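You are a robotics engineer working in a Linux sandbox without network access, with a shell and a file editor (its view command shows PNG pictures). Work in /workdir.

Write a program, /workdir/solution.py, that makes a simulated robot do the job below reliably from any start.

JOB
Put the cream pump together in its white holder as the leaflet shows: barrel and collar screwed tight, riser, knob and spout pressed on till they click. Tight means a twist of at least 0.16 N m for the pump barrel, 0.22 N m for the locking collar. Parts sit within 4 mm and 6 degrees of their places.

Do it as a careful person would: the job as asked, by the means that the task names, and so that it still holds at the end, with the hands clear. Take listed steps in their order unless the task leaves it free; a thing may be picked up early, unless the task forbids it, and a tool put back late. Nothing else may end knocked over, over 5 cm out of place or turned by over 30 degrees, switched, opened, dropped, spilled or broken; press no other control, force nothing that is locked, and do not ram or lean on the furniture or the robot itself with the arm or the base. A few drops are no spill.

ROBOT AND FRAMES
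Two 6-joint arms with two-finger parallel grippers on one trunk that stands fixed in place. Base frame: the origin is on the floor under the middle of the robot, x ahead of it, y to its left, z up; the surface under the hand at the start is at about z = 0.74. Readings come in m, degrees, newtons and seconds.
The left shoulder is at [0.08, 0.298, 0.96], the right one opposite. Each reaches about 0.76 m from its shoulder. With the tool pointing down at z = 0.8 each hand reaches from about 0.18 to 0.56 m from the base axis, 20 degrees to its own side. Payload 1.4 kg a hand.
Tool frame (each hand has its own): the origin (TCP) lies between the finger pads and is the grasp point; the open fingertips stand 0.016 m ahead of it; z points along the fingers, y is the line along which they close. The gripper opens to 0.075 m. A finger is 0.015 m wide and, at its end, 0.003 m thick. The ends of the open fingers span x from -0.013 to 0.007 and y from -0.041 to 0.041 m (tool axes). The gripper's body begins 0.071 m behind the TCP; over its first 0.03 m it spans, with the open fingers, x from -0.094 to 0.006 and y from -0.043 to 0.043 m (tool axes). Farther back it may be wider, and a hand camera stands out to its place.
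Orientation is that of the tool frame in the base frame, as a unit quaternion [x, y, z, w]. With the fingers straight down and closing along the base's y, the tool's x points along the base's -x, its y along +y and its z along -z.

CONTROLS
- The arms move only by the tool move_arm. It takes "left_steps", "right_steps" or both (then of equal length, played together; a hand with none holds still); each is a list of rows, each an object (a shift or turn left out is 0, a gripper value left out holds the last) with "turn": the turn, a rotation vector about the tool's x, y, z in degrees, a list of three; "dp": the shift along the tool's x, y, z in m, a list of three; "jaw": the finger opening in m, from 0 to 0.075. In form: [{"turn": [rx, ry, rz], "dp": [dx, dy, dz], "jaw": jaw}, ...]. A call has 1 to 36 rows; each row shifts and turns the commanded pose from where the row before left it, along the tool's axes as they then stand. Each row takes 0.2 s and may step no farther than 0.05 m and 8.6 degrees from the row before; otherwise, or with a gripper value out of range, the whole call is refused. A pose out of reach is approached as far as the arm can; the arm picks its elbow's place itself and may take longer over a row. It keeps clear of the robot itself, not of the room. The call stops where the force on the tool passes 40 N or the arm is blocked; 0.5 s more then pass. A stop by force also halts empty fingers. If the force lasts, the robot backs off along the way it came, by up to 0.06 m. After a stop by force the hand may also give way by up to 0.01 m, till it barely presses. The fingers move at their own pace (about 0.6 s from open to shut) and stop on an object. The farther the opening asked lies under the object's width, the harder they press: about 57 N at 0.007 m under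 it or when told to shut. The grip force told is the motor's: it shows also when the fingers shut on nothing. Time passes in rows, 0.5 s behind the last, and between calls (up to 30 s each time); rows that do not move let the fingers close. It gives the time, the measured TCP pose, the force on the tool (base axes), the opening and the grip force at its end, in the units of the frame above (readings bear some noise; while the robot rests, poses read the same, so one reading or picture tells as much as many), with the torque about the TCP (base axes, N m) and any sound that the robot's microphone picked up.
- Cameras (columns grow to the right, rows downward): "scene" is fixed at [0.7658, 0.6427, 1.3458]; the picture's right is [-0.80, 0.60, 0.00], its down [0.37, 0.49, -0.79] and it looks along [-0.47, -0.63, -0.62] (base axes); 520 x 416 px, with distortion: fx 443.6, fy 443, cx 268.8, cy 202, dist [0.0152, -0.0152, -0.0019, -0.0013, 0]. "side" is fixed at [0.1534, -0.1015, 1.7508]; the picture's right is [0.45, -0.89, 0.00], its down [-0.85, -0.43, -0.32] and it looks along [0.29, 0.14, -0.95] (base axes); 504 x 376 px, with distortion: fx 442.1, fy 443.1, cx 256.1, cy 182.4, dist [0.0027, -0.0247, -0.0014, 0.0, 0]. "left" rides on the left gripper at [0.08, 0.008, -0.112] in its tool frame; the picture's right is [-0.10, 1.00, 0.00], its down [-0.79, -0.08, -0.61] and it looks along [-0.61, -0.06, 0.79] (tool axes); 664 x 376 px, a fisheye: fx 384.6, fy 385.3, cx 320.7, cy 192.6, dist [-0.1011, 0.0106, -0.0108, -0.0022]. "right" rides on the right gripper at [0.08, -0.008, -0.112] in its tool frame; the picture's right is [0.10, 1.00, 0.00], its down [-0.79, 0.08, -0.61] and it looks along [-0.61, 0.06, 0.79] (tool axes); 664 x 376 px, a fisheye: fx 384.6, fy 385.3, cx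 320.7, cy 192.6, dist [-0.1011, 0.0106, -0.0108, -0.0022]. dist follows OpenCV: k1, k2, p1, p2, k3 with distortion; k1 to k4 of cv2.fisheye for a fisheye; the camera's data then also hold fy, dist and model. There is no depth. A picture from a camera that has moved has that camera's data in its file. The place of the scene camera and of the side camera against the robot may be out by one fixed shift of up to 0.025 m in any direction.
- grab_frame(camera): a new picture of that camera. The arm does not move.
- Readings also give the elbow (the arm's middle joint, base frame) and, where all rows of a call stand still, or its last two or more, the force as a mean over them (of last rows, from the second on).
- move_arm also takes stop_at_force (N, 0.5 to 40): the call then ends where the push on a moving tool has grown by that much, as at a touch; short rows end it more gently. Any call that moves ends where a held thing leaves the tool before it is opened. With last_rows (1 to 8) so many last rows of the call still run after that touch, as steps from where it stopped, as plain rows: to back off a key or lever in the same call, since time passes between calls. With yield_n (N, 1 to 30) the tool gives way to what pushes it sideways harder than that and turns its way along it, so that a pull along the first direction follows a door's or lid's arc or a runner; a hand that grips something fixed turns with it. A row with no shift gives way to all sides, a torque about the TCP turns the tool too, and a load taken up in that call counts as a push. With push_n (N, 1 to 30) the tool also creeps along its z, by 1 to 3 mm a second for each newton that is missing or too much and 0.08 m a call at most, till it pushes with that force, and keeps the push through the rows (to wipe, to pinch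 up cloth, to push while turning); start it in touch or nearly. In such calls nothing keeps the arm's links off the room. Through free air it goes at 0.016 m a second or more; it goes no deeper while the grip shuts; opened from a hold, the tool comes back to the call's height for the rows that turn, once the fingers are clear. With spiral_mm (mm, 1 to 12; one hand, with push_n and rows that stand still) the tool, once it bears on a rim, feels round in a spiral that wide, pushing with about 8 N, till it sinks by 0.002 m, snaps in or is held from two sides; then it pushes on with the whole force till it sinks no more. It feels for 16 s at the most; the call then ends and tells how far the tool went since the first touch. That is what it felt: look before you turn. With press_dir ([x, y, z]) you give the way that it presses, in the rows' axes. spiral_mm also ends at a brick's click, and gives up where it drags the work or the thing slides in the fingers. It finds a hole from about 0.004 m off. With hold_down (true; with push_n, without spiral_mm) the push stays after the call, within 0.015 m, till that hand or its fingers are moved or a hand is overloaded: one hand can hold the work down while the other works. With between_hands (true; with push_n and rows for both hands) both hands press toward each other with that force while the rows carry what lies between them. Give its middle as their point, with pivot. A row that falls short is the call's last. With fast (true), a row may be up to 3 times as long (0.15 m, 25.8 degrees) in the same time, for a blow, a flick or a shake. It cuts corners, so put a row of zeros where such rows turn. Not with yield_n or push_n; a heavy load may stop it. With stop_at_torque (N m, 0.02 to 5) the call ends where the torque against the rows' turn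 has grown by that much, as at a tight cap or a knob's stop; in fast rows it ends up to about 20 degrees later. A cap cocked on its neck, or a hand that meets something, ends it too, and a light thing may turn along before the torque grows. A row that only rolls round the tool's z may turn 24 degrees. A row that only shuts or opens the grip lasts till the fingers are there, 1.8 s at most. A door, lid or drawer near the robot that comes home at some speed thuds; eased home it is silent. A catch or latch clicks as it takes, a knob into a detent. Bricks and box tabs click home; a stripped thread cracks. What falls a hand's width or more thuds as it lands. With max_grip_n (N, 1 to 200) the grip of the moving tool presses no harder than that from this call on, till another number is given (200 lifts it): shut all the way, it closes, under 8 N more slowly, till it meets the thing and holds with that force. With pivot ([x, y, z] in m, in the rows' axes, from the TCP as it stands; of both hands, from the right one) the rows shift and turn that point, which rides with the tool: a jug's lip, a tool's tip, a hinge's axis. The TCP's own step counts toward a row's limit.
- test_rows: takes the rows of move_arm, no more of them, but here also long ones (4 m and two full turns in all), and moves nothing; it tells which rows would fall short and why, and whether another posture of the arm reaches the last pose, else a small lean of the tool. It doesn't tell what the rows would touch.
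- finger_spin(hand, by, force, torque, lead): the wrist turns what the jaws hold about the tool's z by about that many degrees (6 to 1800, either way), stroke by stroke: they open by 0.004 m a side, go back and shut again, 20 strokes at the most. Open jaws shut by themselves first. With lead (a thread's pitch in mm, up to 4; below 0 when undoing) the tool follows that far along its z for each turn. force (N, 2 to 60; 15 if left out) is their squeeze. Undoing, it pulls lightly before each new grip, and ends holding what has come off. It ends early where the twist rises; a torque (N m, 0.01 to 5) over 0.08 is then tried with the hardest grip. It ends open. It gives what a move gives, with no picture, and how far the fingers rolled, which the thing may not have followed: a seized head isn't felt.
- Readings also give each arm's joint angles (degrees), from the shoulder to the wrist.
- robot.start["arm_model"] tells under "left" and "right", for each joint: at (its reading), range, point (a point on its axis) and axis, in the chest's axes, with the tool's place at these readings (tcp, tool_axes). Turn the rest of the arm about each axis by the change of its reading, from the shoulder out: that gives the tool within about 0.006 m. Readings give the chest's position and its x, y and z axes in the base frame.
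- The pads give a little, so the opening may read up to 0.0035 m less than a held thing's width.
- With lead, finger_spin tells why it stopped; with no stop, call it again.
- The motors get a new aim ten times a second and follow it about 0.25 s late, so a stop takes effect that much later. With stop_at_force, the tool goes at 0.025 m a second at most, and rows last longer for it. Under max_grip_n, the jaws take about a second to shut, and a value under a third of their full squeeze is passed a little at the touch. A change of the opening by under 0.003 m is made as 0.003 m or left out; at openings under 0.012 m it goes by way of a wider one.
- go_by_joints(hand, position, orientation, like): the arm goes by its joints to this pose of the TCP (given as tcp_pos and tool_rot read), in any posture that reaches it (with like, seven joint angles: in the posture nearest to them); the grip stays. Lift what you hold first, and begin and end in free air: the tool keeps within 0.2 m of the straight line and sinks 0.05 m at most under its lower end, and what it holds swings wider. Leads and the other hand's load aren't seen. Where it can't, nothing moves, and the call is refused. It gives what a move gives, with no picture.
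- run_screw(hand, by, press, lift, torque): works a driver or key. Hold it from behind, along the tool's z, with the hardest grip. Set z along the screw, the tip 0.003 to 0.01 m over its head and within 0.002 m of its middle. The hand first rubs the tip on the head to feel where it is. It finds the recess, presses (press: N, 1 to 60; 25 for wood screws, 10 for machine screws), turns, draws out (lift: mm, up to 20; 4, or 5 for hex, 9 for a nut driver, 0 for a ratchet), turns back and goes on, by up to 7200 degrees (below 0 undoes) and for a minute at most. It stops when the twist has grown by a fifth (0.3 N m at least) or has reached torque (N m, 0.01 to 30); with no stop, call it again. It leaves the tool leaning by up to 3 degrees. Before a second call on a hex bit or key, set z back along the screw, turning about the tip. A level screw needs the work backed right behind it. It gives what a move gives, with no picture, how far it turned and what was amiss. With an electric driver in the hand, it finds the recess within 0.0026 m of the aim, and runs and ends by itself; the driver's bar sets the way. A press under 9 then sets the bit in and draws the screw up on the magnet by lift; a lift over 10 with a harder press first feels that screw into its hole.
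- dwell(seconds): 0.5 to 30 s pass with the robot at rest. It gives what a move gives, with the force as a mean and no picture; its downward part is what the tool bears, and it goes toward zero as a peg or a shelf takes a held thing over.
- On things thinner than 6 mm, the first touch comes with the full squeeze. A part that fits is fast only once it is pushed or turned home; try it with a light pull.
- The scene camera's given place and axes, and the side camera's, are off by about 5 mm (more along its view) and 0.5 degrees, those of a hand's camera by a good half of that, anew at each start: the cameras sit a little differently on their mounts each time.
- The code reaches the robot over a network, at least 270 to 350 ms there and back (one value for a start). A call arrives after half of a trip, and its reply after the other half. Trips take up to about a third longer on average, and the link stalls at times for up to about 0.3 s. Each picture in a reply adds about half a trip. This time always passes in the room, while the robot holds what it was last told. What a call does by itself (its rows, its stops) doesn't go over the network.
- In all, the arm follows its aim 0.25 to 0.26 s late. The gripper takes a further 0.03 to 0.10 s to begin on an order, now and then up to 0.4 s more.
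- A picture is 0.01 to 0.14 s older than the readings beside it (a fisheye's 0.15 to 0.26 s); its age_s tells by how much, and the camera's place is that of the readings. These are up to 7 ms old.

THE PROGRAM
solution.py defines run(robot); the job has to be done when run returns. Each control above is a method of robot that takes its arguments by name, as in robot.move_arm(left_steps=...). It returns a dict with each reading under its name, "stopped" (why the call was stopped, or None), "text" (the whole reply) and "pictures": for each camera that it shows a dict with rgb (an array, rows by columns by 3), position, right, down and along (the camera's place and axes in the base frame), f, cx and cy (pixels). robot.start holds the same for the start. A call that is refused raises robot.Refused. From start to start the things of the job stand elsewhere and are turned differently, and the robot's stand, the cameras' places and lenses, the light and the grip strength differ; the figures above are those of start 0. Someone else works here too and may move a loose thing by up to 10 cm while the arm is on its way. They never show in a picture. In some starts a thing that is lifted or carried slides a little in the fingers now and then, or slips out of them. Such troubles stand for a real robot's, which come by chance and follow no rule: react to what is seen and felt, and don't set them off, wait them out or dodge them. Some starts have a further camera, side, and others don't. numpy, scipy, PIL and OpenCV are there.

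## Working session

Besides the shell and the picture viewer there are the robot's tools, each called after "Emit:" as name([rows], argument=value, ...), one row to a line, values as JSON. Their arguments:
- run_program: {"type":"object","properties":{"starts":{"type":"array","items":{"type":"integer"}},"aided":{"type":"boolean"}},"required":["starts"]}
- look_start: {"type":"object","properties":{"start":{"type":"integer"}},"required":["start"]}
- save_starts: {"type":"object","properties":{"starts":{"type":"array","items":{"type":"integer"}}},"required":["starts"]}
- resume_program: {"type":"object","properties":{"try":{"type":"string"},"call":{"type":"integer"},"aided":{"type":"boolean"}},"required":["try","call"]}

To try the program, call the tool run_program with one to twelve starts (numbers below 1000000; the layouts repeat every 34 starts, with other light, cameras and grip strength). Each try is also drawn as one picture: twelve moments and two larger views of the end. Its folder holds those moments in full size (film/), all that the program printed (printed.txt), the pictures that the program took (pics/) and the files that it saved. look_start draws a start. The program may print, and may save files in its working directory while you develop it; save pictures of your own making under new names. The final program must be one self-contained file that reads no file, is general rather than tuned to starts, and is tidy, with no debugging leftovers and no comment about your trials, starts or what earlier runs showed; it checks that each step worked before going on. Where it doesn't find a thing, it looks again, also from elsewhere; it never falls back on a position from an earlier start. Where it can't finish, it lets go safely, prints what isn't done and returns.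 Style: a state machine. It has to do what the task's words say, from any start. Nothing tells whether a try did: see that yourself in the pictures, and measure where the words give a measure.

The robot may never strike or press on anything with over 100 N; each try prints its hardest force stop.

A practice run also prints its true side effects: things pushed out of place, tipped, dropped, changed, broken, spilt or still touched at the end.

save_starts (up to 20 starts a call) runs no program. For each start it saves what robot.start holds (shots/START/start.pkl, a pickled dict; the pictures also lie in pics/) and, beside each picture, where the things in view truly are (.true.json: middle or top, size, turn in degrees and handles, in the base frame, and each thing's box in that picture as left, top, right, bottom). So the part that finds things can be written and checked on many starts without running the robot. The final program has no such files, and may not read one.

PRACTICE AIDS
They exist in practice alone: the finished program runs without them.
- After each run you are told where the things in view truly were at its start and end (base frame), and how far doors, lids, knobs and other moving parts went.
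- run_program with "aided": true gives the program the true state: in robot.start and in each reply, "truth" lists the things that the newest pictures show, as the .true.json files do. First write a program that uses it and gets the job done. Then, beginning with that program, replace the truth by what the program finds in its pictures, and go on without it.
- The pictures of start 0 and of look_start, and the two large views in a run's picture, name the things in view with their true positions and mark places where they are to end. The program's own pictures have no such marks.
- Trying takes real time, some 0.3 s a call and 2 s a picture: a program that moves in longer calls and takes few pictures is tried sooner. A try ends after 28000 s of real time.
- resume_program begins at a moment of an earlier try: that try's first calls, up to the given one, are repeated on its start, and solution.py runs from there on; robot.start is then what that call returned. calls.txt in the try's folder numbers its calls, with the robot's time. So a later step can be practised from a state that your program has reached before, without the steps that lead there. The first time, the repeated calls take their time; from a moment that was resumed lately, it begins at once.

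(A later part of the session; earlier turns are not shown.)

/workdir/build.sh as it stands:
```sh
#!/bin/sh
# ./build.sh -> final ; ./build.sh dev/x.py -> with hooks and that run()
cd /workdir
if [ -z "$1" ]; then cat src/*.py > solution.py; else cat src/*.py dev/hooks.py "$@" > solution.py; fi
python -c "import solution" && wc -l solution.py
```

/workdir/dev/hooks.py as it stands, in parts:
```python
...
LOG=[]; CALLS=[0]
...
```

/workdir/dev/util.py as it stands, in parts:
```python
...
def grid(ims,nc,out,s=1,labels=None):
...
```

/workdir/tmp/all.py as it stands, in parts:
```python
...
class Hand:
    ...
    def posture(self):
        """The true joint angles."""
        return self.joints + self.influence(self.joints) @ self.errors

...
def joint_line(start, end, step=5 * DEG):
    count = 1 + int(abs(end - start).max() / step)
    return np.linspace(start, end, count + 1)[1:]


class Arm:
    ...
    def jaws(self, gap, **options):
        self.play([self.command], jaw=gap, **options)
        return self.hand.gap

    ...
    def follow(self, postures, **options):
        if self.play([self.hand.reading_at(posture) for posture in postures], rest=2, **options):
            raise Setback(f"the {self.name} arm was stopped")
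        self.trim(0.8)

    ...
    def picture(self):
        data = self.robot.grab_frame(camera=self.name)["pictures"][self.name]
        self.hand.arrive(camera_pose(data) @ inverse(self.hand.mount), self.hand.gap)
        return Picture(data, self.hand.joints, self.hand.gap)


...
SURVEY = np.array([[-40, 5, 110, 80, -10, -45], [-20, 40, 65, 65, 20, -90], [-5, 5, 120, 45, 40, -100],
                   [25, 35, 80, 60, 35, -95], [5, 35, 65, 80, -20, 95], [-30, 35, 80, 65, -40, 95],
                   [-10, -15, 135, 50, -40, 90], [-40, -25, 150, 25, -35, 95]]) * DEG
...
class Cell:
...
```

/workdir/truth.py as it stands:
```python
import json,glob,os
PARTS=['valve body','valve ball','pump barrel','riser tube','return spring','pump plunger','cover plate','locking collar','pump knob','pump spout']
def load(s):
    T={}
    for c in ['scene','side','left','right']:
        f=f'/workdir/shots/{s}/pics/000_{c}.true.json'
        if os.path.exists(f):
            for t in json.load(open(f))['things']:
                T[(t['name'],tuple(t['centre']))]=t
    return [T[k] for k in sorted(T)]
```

```bash
cd /workdir && cat > dev/x5.py <<'E'
def experiment(robot):
    c=Cell(robot)
    LOG.append(('start',0,{**{k:v for k,v in robot.start.items() if k!='pictures'},'pictures':{n:{**p,'rgb':cv2.imencode('.png',p['rgb'])[1]} for n,p in robot.start['pictures'].items() if n in('left','right')}}))
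    for arm in c.arms:
        h=arm.hand; arm.jaws(0.014); arm.picture()
        for q in SURVEY:
            arm.follow(joint_line(h.posture(),q*(h.side,1,1,1,h.side,h.side))); arm.picture()
        arm.follow(joint_line(h.posture(),arm.parking))
E
./build.sh dev/xbase.py dev/x5.py
```

```text
1700 solution.py
```

Emit:
run_program(starts=[1,3,5,7,8,10,11,14,18,21,24,31], aided=true)

```text
start 1: the program ran to its end; ended at 85 s after 40 calls; force stops 0; side effects: none; picture: runs/030_start1/film.png
truly, at the start (base frame, m): valve body middle [0.315, 0.19, 0.766], turned -165.0 degrees; valve ball middle [0.352, 0.359, 0.755], turned -92.0 degrees; valve ball middle [0.297, 0.274, 0.747], turned -29.0 degrees; return spring middle [0.452, 0.234, 0.775], turned 152.0 degrees; pump plunger middle [0.657, 0.212, 0.777], turned 141.0 degrees; cover plate middle [0.358, -0.433, 0.751], turned -155.0 degrees; pump barrel middle [0.347, -0.005, 0.76], turned -97.0 degrees; riser tube middle [0.476, -0.263, 0.808], turned -87.0 degrees; locking collar middle [0.389, -0.105, 0.75], turned 9.0 degrees; pump knob middle [0.437, -0.177, 0.76], turned -9.0 degrees; pump spout middle [0.48, -0.338, 0.779], turned -87.0 degrees; drying board middle [0.441, 0.262, 0.752], turned -88.0 degrees; drying board middle [0.426, -0.266, 0.76], turned -87.0 degrees; yellow price ticket middle [0.45, -0.729, 0.77], turned -90.0 degrees; green price ticket middle [0.45, -0.792, 0.77], turned -90.0 degrees; lane divider middle [0.548, -0.729, 0.769], turned -90.0 degrees
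truly, at the end (base frame, m): valve body middle [0.315, 0.19, 0.766], turned -165.0 degrees; valve ball middle [0.352, 0.359, 0.755], turned -92.0 degrees; valve ball middle [0.297, 0.274, 0.747], turned -29.0 degrees; return spring middle [0.452, 0.234, 0.775], turned 152.0 degrees; pump plunger middle [0.657, 0.212, 0.777], turned 141.0 degrees; cover plate middle [0.358, -0.433, 0.751], turned -155.0 degrees; pump barrel middle [0.347, -0.005, 0.76], turned -97.0 degrees; riser tube middle [0.476, -0.263, 0.808], turned -87.0 degrees; locking collar middle [0.389, -0.105, 0.75], turned 9.0 degrees; pump knob middle [0.437, -0.177, 0.76], turned -9.0 degrees; pump spout middle [0.48, -0.338, 0.779], turned -87.0 degrees; drying board middle [0.426, -0.266, 0.76], turned -87.0 degrees; drying board middle [0.441, 0.262, 0.752], turned -88.0 degrees; green plug middle [0.3, 0.558, 0.747], turned -90.0 degrees; red plug middle [0.384, 0.558, 0.747], turned -90.0 degrees; blue plug middle [0.342, 0.628, 0.747], turned -90.0 degrees

start 3: the program ran to its end; ended at 90 s after 40 calls; force stops 0; side effects: none; picture: runs/030_start3/film.png
truly, at the start (base frame, m): valve body middle [0.698, 0.368, 0.76], turned 70.0 degrees; valve ball middle [0.507, 0.213, 0.755], turned 92.0 degrees; valve ball middle [0.451, 0.115, 0.764], turned 22.0 degrees; return spring middle [0.602, 0.351, 0.767], turned -8.0 degrees; pump plunger middle [0.296, 0.294, 0.777], turned -149.0 degrees; cover plate middle [0.469, -0.379, 0.746], turned 24.0 degrees; pump barrel middle [0.548, 0.136, 0.76], turned -115.0 degrees; riser tube middle [0.438, -0.18, 0.808], turned -89.0 degrees; locking collar middle [0.355, 0.105, 0.75], turned 91.0 degrees; pump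 knob middle [0.567, -0.027, 0.752], turned 143.0 degrees; pump spout middle [0.439, -0.255, 0.779], turned -89.0 degrees; drying board middle [0.448, 0.295, 0.752], turned -90.0 degrees; drying board middle [0.388, -0.18, 0.76], turned -89.0 degrees; yellow price ticket middle [0.45, -0.679, 0.77], turned -90.0 degrees; green plug middle [0.3, 0.608, 0.747], turned -90.0 degrees; red plug middle [0.384, 0.608, 0.747], turned -90.0 degrees
truly, at the end (base frame, m): valve body middle [0.698, 0.368, 0.76], turned 70.0 degrees; valve ball middle [0.507, 0.213, 0.755], turned 92.0 degrees; valve ball middle [0.451, 0.115, 0.764], turned 22.0 degrees; return spring middle [0.602, 0.351, 0.767], turned -8.0 degrees; pump plunger middle [0.296, 0.294, 0.777], turned -149.0 degrees; cover plate middle [0.469, -0.379, 0.746], turned 24.0 degrees; pump barrel middle [0.548, 0.136, 0.76], turned -115.0 degrees; riser tube middle [0.438, -0.18, 0.808], turned -89.0 degrees; locking collar middle [0.355, 0.105, 0.75], turned 91.0 degrees; pump knob middle [0.567, -0.027, 0.752], turned 143.0 degrees; pump spout middle [0.439, -0.255, 0.779], turned -89.0 degrees; drying board middle [0.448, 0.295, 0.752], turned -90.0 degrees; drying board middle [0.388, -0.18, 0.76], turned -89.0 degrees; green plug middle [0.3, 0.608, 0.747], turned -90.0 degrees; red plug middle [0.384, 0.608, 0.747], turned -90.0 degrees; blue plug middle [0.342, 0.678, 0.747], turned -90.0 degrees

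start 5: the program ran to its end; ended at 86 s after 40 calls; force stops 0; side effects: none; picture: runs/030_start5/film.png
truly, at the start (base frame, m): valve body middle [0.23, 0.147, 0.766], turned -135.0 degrees; valve ball middle [0.49, 0.073, 0.747], turned 9.0 degrees; valve ball middle [0.344, 0.016, 0.747], turned -100.0 degrees; return spring middle [0.3, -0.175, 0.767], turned 44.0 degrees; pump plunger middle [0.2, 0.249, 0.777], turned 128.0 degrees; cover plate middle [0.514, -0.097, 0.746], turned 103.0 degrees; pump barrel middle [0.268, -0.052, 0.76], turned 58.0 degrees; riser tube middle [0.371, -0.382, 0.808], turned -87.0 degrees; locking collar middle [0.23, -0.191, 0.75], turned -155.0 degrees; pump knob middle [0.248, -0.437, 0.76], turned 142.0 degrees; pump spout middle [0.376, -0.457, 0.779], turned -87.0 degrees; drying board middle [0.348, 0.145, 0.752], turned -90.0 degrees; drying board middle [0.321, -0.384, 0.76], turned -87.0 degrees; leaflet middle [0.687, -0.165, 0.873], turned -93.0 degrees
truly, at the end (base frame, m): valve body middle [0.23, 0.147, 0.766], turned -135.0 degrees; valve ball middle [0.49, 0.073, 0.747], turned 9.0 degrees; valve ball middle [0.344, 0.016, 0.747], turned -100.0 degrees; return spring middle [0.3, -0.175, 0.767], turned 44.0 degrees; pump plunger middle [0.2, 0.249, 0.777], turned 128.0 degrees; cover plate middle [0.514, -0.097, 0.746], turned 103.0 degrees; pump barrel middle [0.268, -0.052, 0.76], turned 58.0 degrees; riser tube middle [0.371, -0.382, 0.808], turned -87.0 degrees; locking collar middle [0.23, -0.191, 0.75], turned -155.0 degrees; pump knob middle [0.248, -0.437, 0.76], turned 142.0 degrees; pump spout middle [0.376, -0.457, 0.779], turned -87.0 degrees; drying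 board middle [0.321, -0.384, 0.76], turned -87.0 degrees; red plug middle [0.284, 0.458, 0.747], turned -90.0 degrees; green plug middle [0.2, 0.458, 0.747], turned -90.0 degrees; yellow plug middle [0.326, 0.528, 0.747], turned -90.0 degrees; blue plug middle [0.242, 0.528, 0.747], turned -90.0 degrees

start 7: the program ran to its end; ended at 89 s after 40 calls; force stops 0; side effects: none; picture: runs/030_start7/film.png
truly, at the start (base frame, m): valve body middle [0.298, 0.166, 0.76], turned 93.0 degrees; valve ball middle [0.411, 0.109, 0.755], turned -117.0 degrees; valve ball middle [0.393, 0.19, 0.755], turned 60.0 degrees; return spring middle [0.321, 0.056, 0.752], turned -91.0 degrees; pump plunger middle [0.391, 0.314, 0.777], turned 126.0 degrees; cover plate middle [0.42, -0.252, 0.754], turned -46.0 degrees; pump barrel middle [0.347, -0.099, 0.76], turned 24.0 degrees; riser tube middle [0.534, -0.342, 0.808], turned -102.0 degrees; locking collar middle [0.607, -0.124, 0.75], turned 81.0 degrees; pump knob middle [0.523, -0.274, 0.76], turned -89.0 degrees; pump spout middle [0.519, -0.415, 0.779], turned -102.0 degrees; drying board middle [0.455, 0.145, 0.752], turned -91.0 degrees; drying board middle [0.485, -0.331, 0.76], turned -102.0 degrees; green plug middle [0.3, 0.458, 0.747], turned -90.0 degrees; red plug middle [0.384, 0.458, 0.747], turned -90.0 degrees
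truly, at the end (base frame, m): valve body middle [0.298, 0.166, 0.76], turned 93.0 degrees; valve ball middle [0.411, 0.109, 0.755], turned -117.0 degrees; valve ball middle [0.393, 0.19, 0.755], turned 60.0 degrees; return spring middle [0.321, 0.056, 0.752], turned -91.0 degrees; pump plunger middle [0.391, 0.314, 0.777], turned 126.0 degrees; cover plate middle [0.42, -0.252, 0.754], turned -46.0 degrees; pump barrel middle [0.347, -0.099, 0.76], turned 24.0 degrees; riser tube middle [0.534, -0.342, 0.808], turned -102.0 degrees; locking collar middle [0.607, -0.124, 0.75], turned 81.0 degrees; pump knob middle [0.523, -0.274, 0.76], turned -89.0 degrees; pump spout middle [0.519, -0.415, 0.779], turned -102.0 degrees; green plug middle [0.3, 0.458, 0.747], turned -90.0 degrees; red plug middle [0.384, 0.458, 0.747], turned -90.0 degrees; drying board middle [0.485, -0.331, 0.76], turned -102.0 degrees; blue plug middle [0.342, 0.528, 0.747], turned -90.0 degrees; yellow plug middle [0.426, 0.528, 0.747], turned -90.0 degrees

start 8: the program ran to its end; ended at 86 s after 40 calls; force stops 0; side effects: none; picture: runs/030_start8/film.png
truly, at the start (base frame, m): valve body middle [0.517, 0.389, 0.76], turned 36.0 degrees; valve ball middle [0.214, 0.234, 0.747], turned 22.0 degrees; valve ball middle [0.399, -0.014, 0.755], turned -93.0 degrees; return spring middle [0.285, -0.02, 0.767], turned 162.0 degrees; pump plunger middle [0.219, 0.286, 0.75], turned -105.0 degrees; cover plate middle [0.327, -0.206, 0.751], turned -147.0 degrees; pump barrel middle [0.501, 0.101, 0.764], turned -73.0 degrees; riser tube middle [0.443, -0.319, 0.808], turned -84.0 degrees; locking collar middle [0.484, -0.255, 0.758], turned 147.0 degrees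; pump knob middle [0.35, -0.296, 0.76], turned 28.0 degrees; pump spout middle [0.451, -0.393, 0.779], turned -84.0 degrees; drying board middle [0.372, 0.182, 0.752], turned -95.0 degrees; drying board middle [0.393, -0.324, 0.76], turned -84.0 degrees; leaflet middle [0.674, -0.025, 0.873], turned -87.0 degrees; red plug middle [0.284, 0.508, 0.747], turned -90.0 degrees; green plug middle [0.2, 0.508, 0.747], turned -90.0 degrees
truly, at the end (base frame, m): valve body middle [0.517, 0.389, 0.76], turned 36.0 degrees; valve ball middle [0.214, 0.234, 0.747], turned 22.0 degrees; valve ball middle [0.399, -0.014, 0.755], turned -93.0 degrees; return spring middle [0.285, -0.02, 0.767], turned 162.0 degrees; pump plunger middle [0.219, 0.286, 0.75], turned -105.0 degrees; cover plate middle [0.327, -0.206, 0.751], turned -147.0 degrees; pump barrel middle [0.501, 0.101, 0.764], turned -73.0 degrees; riser tube middle [0.443, -0.319, 0.808], turned -84.0 degrees; locking collar middle [0.484, -0.255, 0.758], turned 147.0 degrees; pump knob middle [0.35, -0.296, 0.76], turned 28.0 degrees; pump spout middle [0.451, -0.393, 0.779], turned -84.0 degrees; drying board middle [0.393, -0.324, 0.76], turned -84.0 degrees; red plug middle [0.284, 0.508, 0.747], turned -90.0 degrees; drying board middle [0.372, 0.182, 0.752], turned -95.0 degrees; green plug middle [0.2, 0.508, 0.747], turned -90.0 degrees; yellow plug middle [0.326, 0.578, 0.747], turned -90.0 degrees

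start 10: the program ran to its end; ended at 85 s after 40 calls; force stops 0; side effects: none; picture: runs/030_start10/film.png
truly, at the start (base frame, m): valve body middle [0.305, -0.037, 0.764], turned -106.0 degrees; valve ball middle [0.224, 0.274, 0.755], turned -48.0 degrees; valve ball middle [0.372, 0.19, 0.755], turned 119.0 degrees; return spring middle [0.528, 0.353, 0.767], turned -76.0 degrees; pump plunger middle [0.207, 0.022, 0.777], turned -5.0 degrees; cover plate middle [0.6, -0.343, 0.746], turned -178.0 degrees; pump barrel middle [0.499, 0.116, 0.76], turned 72.0 degrees; riser tube middle [0.386, -0.237, 0.808], turned -86.0 degrees; locking collar middle [0.247, -0.401, 0.75], turned -154.0 degrees; pump knob middle [0.232, -0.318, 0.757], turned 19.0 degrees; pump spout middle [0.391, -0.312, 0.779], turned -86.0 degrees; drying board middle [0.336, -0.24, 0.76], turned -86.0 degrees; drying board middle [0.307, 0.277, 0.752], turned -87.0 degrees; leaflet middle [0.697, -0.02, 0.873], turned -84.0 degrees
truly, at the end (base frame, m): valve body middle [0.305, -0.037, 0.764], turned -106.0 degrees; valve ball middle [0.224, 0.274, 0.755], turned -48.0 degrees; valve ball middle [0.372, 0.19, 0.755], turned 119.0 degrees; return spring middle [0.528, 0.353, 0.767], turned -76.0 degrees; pump plunger middle [0.207, 0.022, 0.777], turned -5.0 degrees; cover plate middle [0.6, -0.343, 0.746], turned -178.0 degrees; pump barrel middle [0.499, 0.116, 0.76], turned 72.0 degrees; riser tube middle [0.386, -0.237, 0.808], turned -86.0 degrees; locking collar middle [0.247, -0.401, 0.75], turned -154.0 degrees; pump knob middle [0.232, -0.318, 0.757], turned 19.0 degrees; pump spout middle [0.391, -0.312, 0.779], turned -86.0 degrees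; drying board middle [0.307, 0.277, 0.752], turned -87.0 degrees; drying board middle [0.336, -0.24, 0.76], turned -86.0 degrees; red plug middle [0.284, 0.558, 0.747], turned -90.0 degrees; green plug middle [0.2, 0.558, 0.747], turned -90.0 degrees; yellow plug middle [0.326, 0.628, 0.747], turned -90.0 degrees

start 11: the program ran to its end; ended at 87 s after 40 calls; force stops 0; side effects: none; picture: runs/030_start11/film.png
truly, at the start (base frame, m): valve body middle [0.228, -0.122, 0.76], turned -129.0 degrees; valve ball middle [0.395, -0.069, 0.755], turned 106.0 degrees; valve ball middle [0.4, 0.186, 0.755], turned 28.0 degrees; return spring middle [0.215, 0.177, 0.767], turned 159.0 degrees; pump plunger middle [0.286, -0.062, 0.75], turned 35.0 degrees; cover plate middle [0.235, -0.418, 0.754], turned -163.0 degrees; pump barrel middle [0.22, 0.026, 0.76], turned -43.0 degrees; riser tube middle [0.393, -0.358, 0.808], turned -91.0 degrees; locking collar middle [0.522, -0.205, 0.75], turned 134.0 degrees; pump knob middle [0.608, -0.385, 0.752], turned -156.0 degrees; pump spout middle [0.392, -0.433, 0.779], turned -91.0 degrees; drying board middle [0.419, 0.164, 0.752], turned -76.0 degrees; drying board middle [0.343, -0.356, 0.76], turned -91.0 degrees; leaflet middle [0.673, -0.1, 0.873], turned -89.0 degrees
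truly, at the end (base frame, m): valve body middle [0.228, -0.122, 0.76], turned -129.0 degrees; valve ball middle [0.395, -0.069, 0.755], turned 106.0 degrees; valve ball middle [0.4, 0.186, 0.755], turned 28.0 degrees; return spring middle [0.215, 0.177, 0.767], turned 159.0 degrees; pump plunger middle [0.286, -0.062, 0.75], turned 35.0 degrees; cover plate middle [0.235, -0.418, 0.754], turned -163.0 degrees; pump barrel middle [0.22, 0.026, 0.76], turned -43.0 degrees; riser tube middle [0.393, -0.358, 0.808], turned -91.0 degrees; locking collar middle [0.522, -0.205, 0.75], turned 134.0 degrees; pump knob middle [0.608, -0.385, 0.752], turned -156.0 degrees; pump spout middle [0.392, -0.433, 0.779], turned -91.0 degrees; drying board middle [0.343, -0.356, 0.76], turned -91.0 degrees; red plug middle [0.284, 0.458, 0.747], turned -90.0 degrees; green plug middle [0.2, 0.458, 0.747], turned -90.0 degrees; yellow plug middle [0.326, 0.528, 0.747], turned -90.0 degrees; blue plug middle [0.242, 0.528, 0.747], turned -90.0 degrees

start 14: the program ran to its end; ended at 86 s after 40 calls; force stops 0; side effects: none; picture: runs/030_start14/film.png
truly, at the start (base frame, m): valve body middle [0.282, -0.036, 0.76], turned -28.0 degrees; valve ball middle [0.41, 0.132, 0.755], turned -83.0 degrees; valve ball middle [0.442, 0.107, 0.755], turned -70.0 degrees; return spring middle [0.549, -0.123, 0.767], turned 133.0 degrees; pump plunger middle [0.371, 0.182, 0.785], turned 75.0 degrees; cover plate middle [0.565, -0.229, 0.746], turned -68.0 degrees; pump barrel middle [0.568, 0.193, 0.76], turned 81.0 degrees; riser tube middle [0.433, -0.376, 0.808], turned -95.0 degrees; locking collar middle [0.32, -0.18, 0.75], turned -138.0 degrees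; pump knob middle [0.458, -0.201, 0.752], turned -30.0 degrees; pump spout middle [0.426, -0.451, 0.779], turned -95.0 degrees; drying board middle [0.382, 0.158, 0.752], turned -94.0 degrees; drying board middle [0.383, -0.371, 0.76], turned -95.0 degrees; leaflet middle [0.749, -0.117, 0.873], turned -86.0 degrees; red plug middle [0.334, 0.458, 0.747], turned -90.0 degrees; green plug middle [0.25, 0.458, 0.747], turned -90.0 degrees
truly, at the end (base frame, m): valve body middle [0.282, -0.036, 0.76], turned -28.0 degrees; valve ball middle [0.41, 0.132, 0.755], turned -83.0 degrees; valve ball middle [0.442, 0.107, 0.755], turned -70.0 degrees; return spring middle [0.549, -0.123, 0.767], turned 133.0 degrees; pump plunger middle [0.371, 0.182, 0.785], turned 75.0 degrees; cover plate middle [0.565, -0.229, 0.746], turned -68.0 degrees; pump barrel middle [0.568, 0.193, 0.76], turned 81.0 degrees; riser tube middle [0.433, -0.376, 0.808], turned -95.0 degrees; locking collar middle [0.32, -0.18, 0.75], turned -138.0 degrees; pump knob middle [0.458, -0.201, 0.752], turned -30.0 degrees; pump spout middle [0.426, -0.451, 0.779], turned -95.0 degrees; drying board middle [0.383, -0.371, 0.76], turned -95.0 degrees; red plug middle [0.334, 0.458, 0.747], turned -90.0 degrees; green plug middle [0.25, 0.458, 0.747], turned -90.0 degrees; blue plug middle [0.292, 0.528, 0.747], turned -90.0 degrees; yellow plug middle [0.376, 0.528, 0.747], turned -90.0 degrees

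start 18: the program ran to its end; ended at 81 s after 40 calls; force stops 0; side effects: none; picture: runs/030_start18/film.png
truly, at the start (base frame, m): valve body middle [0.416, 0.374, 0.767], turned -15.0 degrees; valve ball middle [0.281, 0.341, 0.747], turned 70.0 degrees; valve ball middle [0.476, 0.137, 0.755], turned 61.0 degrees; return spring middle [0.269, 0.29, 0.752], turned -101.0 degrees; pump plunger middle [0.322, 0.083, 0.777], turned -27.0 degrees; cover plate middle [0.287, -0.046, 0.746], turned -117.0 degrees; pump barrel middle [0.562, 0.144, 0.76], turned 120.0 degrees; riser tube middle [0.448, -0.25, 0.808], turned -90.0 degrees; locking collar middle [0.604, -0.342, 0.75], turned 168.0 degrees; pump knob middle [0.367, -0.27, 0.76], turned -125.0 degrees; pump spout middle [0.449, -0.325, 0.779], turned -90.0 degrees; drying board middle [0.398, 0.245, 0.752], turned -90.0 degrees; drying board middle [0.398, -0.25, 0.76], turned -90.0 degrees; leaflet middle [0.735, 0.026, 0.873], turned -91.0 degrees
truly, at the end (base frame, m): valve body middle [0.416, 0.374, 0.767], turned -15.0 degrees; valve ball middle [0.281, 0.341, 0.747], turned 70.0 degrees; valve ball middle [0.476, 0.137, 0.755], turned 61.0 degrees; return spring middle [0.269, 0.29, 0.752], turned -101.0 degrees; pump plunger middle [0.322, 0.083, 0.777], turned -27.0 degrees; cover plate middle [0.287, -0.046, 0.746], turned -117.0 degrees; pump barrel middle [0.562, 0.144, 0.76], turned 120.0 degrees; riser tube middle [0.448, -0.25, 0.808], turned -90.0 degrees; locking collar middle [0.604, -0.342, 0.75], turned 168.0 degrees; pump knob middle [0.367, -0.27, 0.76], turned -125.0 degrees; pump spout middle [0.449, -0.325, 0.779], turned -90.0 degrees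; drying board middle [0.398, -0.25, 0.76], turned -90.0 degrees; drying board middle [0.398, 0.245, 0.752], turned -90.0 degrees; red plug middle [0.334, 0.558, 0.747], turned -90.0 degrees; green plug middle [0.25, 0.558, 0.747], turned -90.0 degrees; blue plug middle [0.292, 0.628, 0.747], turned -90.0 degrees

start 21: the program ran to its end; ended at 91 s after 40 calls; force stops 0; side effects: none; picture: runs/030_start21/film.png
truly, at the start (base frame, m): valve body middle [0.588, 0.112, 0.76], turned -25.0 degrees; valve ball middle [0.231, -0.037, 0.747], turned -35.0 degrees; valve ball middle [0.473, 0.064, 0.747], turned 178.0 degrees; return spring middle [0.308, -0.024, 0.752], turned -9.0 degrees; pump plunger middle [0.498, -0.002, 0.777], turned -65.0 degrees; cover plate middle [0.497, -0.499, 0.746], turned 81.0 degrees; pump barrel middle [0.413, 0.23, 0.768], turned -115.0 degrees; riser tube middle [0.398, -0.4, 0.808], turned -90.0 degrees; locking collar middle [0.253, -0.215, 0.75], turned -144.0 degrees; pump knob middle [0.22, -0.294, 0.752], turned 151.0 degrees; pump spout middle [0.399, -0.475, 0.779], turned -90.0 degrees; red plug middle [0.284, 0.408, 0.747], turned -90.0 degrees; blue plug middle [0.242, 0.478, 0.747], turned -90.0 degrees; yellow plug middle [0.326, 0.478, 0.747], turned -90.0 degrees; green plug middle [0.2, 0.408, 0.747], turned -90.0 degrees; drying board middle [0.348, -0.4, 0.76], turned -90.0 degrees
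truly, at the end (base frame, m): valve body middle [0.588, 0.112, 0.76], turned -25.0 degrees; valve ball middle [0.231, -0.037, 0.747], turned -35.0 degrees; valve ball middle [0.473, 0.064, 0.747], turned 178.0 degrees; return spring middle [0.308, -0.024, 0.752], turned -9.0 degrees; pump plunger middle [0.498, -0.002, 0.777], turned -65.0 degrees; cover plate middle [0.497, -0.499, 0.746], turned 81.0 degrees; pump barrel middle [0.413, 0.23, 0.768], turned -115.0 degrees; riser tube middle [0.398, -0.4, 0.808], turned -90.0 degrees; locking collar middle [0.253, -0.215, 0.75], turned -144.0 degrees; pump knob middle [0.22, -0.294, 0.752], turned 151.0 degrees; pump spout middle [0.399, -0.475, 0.779], turned -90.0 degrees; drying board middle [0.348, -0.4, 0.76], turned -90.0 degrees; red plug middle [0.284, 0.408, 0.747], turned -90.0 degrees; green plug middle [0.2, 0.408, 0.747], turned -90.0 degrees; yellow plug middle [0.326, 0.478, 0.747], turned -90.0 degrees; blue plug middle [0.242, 0.478, 0.747], turned -90.0 degrees

start 24: the program ran to its end; ended at 87 s after 40 calls; force stops 0; side effects: none; picture: runs/030_start24/film.png
truly, at the start (base frame, m): valve body middle [0.317, 0.395, 0.766], turned 112.0 degrees; valve ball middle [0.367, 0.197, 0.755], turned 85.0 degrees; valve ball middle [0.296, 0.282, 0.755], turned -93.0 degrees; return spring middle [0.508, 0.393, 0.752], turned -46.0 degrees; pump plunger middle [0.408, 0.084, 0.76], turned -20.0 degrees; cover plate middle [0.301, -0.417, 0.746], turned -27.0 degrees; pump barrel middle [0.431, 0.217, 0.768], turned 63.0 degrees; riser tube middle [0.338, -0.216, 0.808], turned -93.0 degrees; locking collar middle [0.236, 0.014, 0.75], turned -30.0 degrees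; pump knob middle [0.45, -0.157, 0.752], turned -61.0 degrees; pump spout middle [0.334, -0.291, 0.779], turned -93.0 degrees; drying board middle [0.288, -0.214, 0.76], turned -93.0 degrees; drying board middle [0.378, 0.251, 0.752], turned -92.0 degrees; red plug middle [0.284, 0.558, 0.747], turned -90.0 degrees; green plug middle [0.2, 0.558, 0.747], turned -90.0 degrees; leaflet middle [0.642, 0.131, 0.873], turned -96.0 degrees
truly, at the end (base frame, m): valve body middle [0.317, 0.395, 0.766], turned 112.0 degrees; valve ball middle [0.367, 0.197, 0.755], turned 85.0 degrees; valve ball middle [0.296, 0.282, 0.755], turned -93.0 degrees; return spring middle [0.508, 0.393, 0.752], turned -46.0 degrees; pump plunger middle [0.408, 0.084, 0.76], turned -20.0 degrees; cover plate middle [0.301, -0.417, 0.746], turned -27.0 degrees; pump barrel middle [0.431, 0.217, 0.768], turned 63.0 degrees; riser tube middle [0.338, -0.216, 0.808], turned -93.0 degrees; locking collar middle [0.236, 0.014, 0.75], turned -30.0 degrees; pump knob middle [0.45, -0.157, 0.752], turned -61.0 degrees; pump spout middle [0.334, -0.291, 0.779], turned -93.0 degrees; drying board middle [0.288, -0.214, 0.76], turned -93.0 degrees; drying board middle [0.378, 0.251, 0.752], turned -92.0 degrees; red plug middle [0.284, 0.558, 0.747], turned -90.0 degrees; green plug middle [0.2, 0.558, 0.747], turned -90.0 degrees; yellow plug middle [0.326, 0.628, 0.747], turned -90.0 degrees

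start 31: the program ran to its end; ended at 82 s after 40 calls; force stops 0; side effects: none; picture: runs/030_start31/film.png
truly, at the start (base frame, m): valve body middle [0.255, 0.203, 0.767], turned -18.0 degrees; valve ball middle [0.313, 0.028, 0.747], turned 143.0 degrees; valve ball middle [0.364, -0.054, 0.764], turned -32.0 degrees; return spring middle [0.491, -0.022, 0.767], turned -60.0 degrees; pump plunger middle [0.524, -0.142, 0.777], turned -86.0 degrees; cover plate middle [0.241, -0.167, 0.751], turned 18.0 degrees; pump barrel middle [0.254, 0.354, 0.76], turned 13.0 degrees; riser tube middle [0.374, -0.272, 0.808], turned -82.0 degrees; locking collar middle [0.269, -0.283, 0.758], turned 128.0 degrees; pump knob middle [0.421, -0.267, 0.76], turned 175.0 degrees; pump spout middle [0.385, -0.347, 0.779], turned -82.0 degrees; drying board middle [0.367, 0.187, 0.752], turned -87.0 degrees; drying board middle [0.324, -0.279, 0.76], turned -82.0 degrees
truly, at the end (base frame, m): valve body middle [0.255, 0.203, 0.767], turned -18.0 degrees; valve ball middle [0.313, 0.028, 0.747], turned 143.0 degrees; valve ball middle [0.364, -0.054, 0.764], turned -32.0 degrees; return spring middle [0.491, -0.022, 0.767], turned -60.0 degrees; pump plunger middle [0.524, -0.142, 0.777], turned -86.0 degrees; cover plate middle [0.241, -0.167, 0.751], turned 18.0 degrees; pump barrel middle [0.254, 0.354, 0.76], turned 13.0 degrees; riser tube middle [0.374, -0.272, 0.808], turned -82.0 degrees; locking collar middle [0.269, -0.283, 0.758], turned 128.0 degrees; pump knob middle [0.421, -0.267, 0.76], turned 175.0 degrees; pump spout middle [0.385, -0.347, 0.779], turned -82.0 degrees; drying board middle [0.324, -0.279, 0.76], turned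 -82.0 degrees; drying board middle [0.367, 0.187, 0.752], turned -87.0 degrees; red plug middle [0.284, 0.508, 0.747], turned -90.0 degrees; green plug middle [0.2, 0.508, 0.747], turned -90.0 degrees; yellow plug middle [0.326, 0.578, 0.747], turned -90.0 degrees
```

```bash
cd /workdir/dev && cat > sv.py <<'E'
from lib import *
STARTS=[1,3,5,7,8,10,11,14,18,21,24,31]
def dec(p): return {**p,'rgb':cv2.imdecode(p['rgb'],1)}
def survey_log(s):
    "start dict, list of (camera name, picture data, gap)"
    L=pickle.load(open(glob.glob(f'/workdir/runs/03[0-9]_start{s}/log.pkl')[0],'rb')); st=next(e[2] for e in L if e[0]=='start'); st['pictures']={n:dec(p) for n,p in st['pictures'].items()}
    out=[]; r=st
    for e in L:
        if e[0]!='call': continue
        if e[2]=='grab_frame': n=e[3]['camera']; out.append((n,dec(e[4]['pictures'][n]),r[n+'_finger_gap']))
        else: r=e[4]
    return st,out
if __name__=='__main__':
    st,P=survey_log(int(sys.argv[1])); grid([p[1]['rgb'] for p in P[1:9]+P[10:]],4,'/workdir/tmp/a.png',0.75)
E
python sv.py 11
```

```text
(no output)
```

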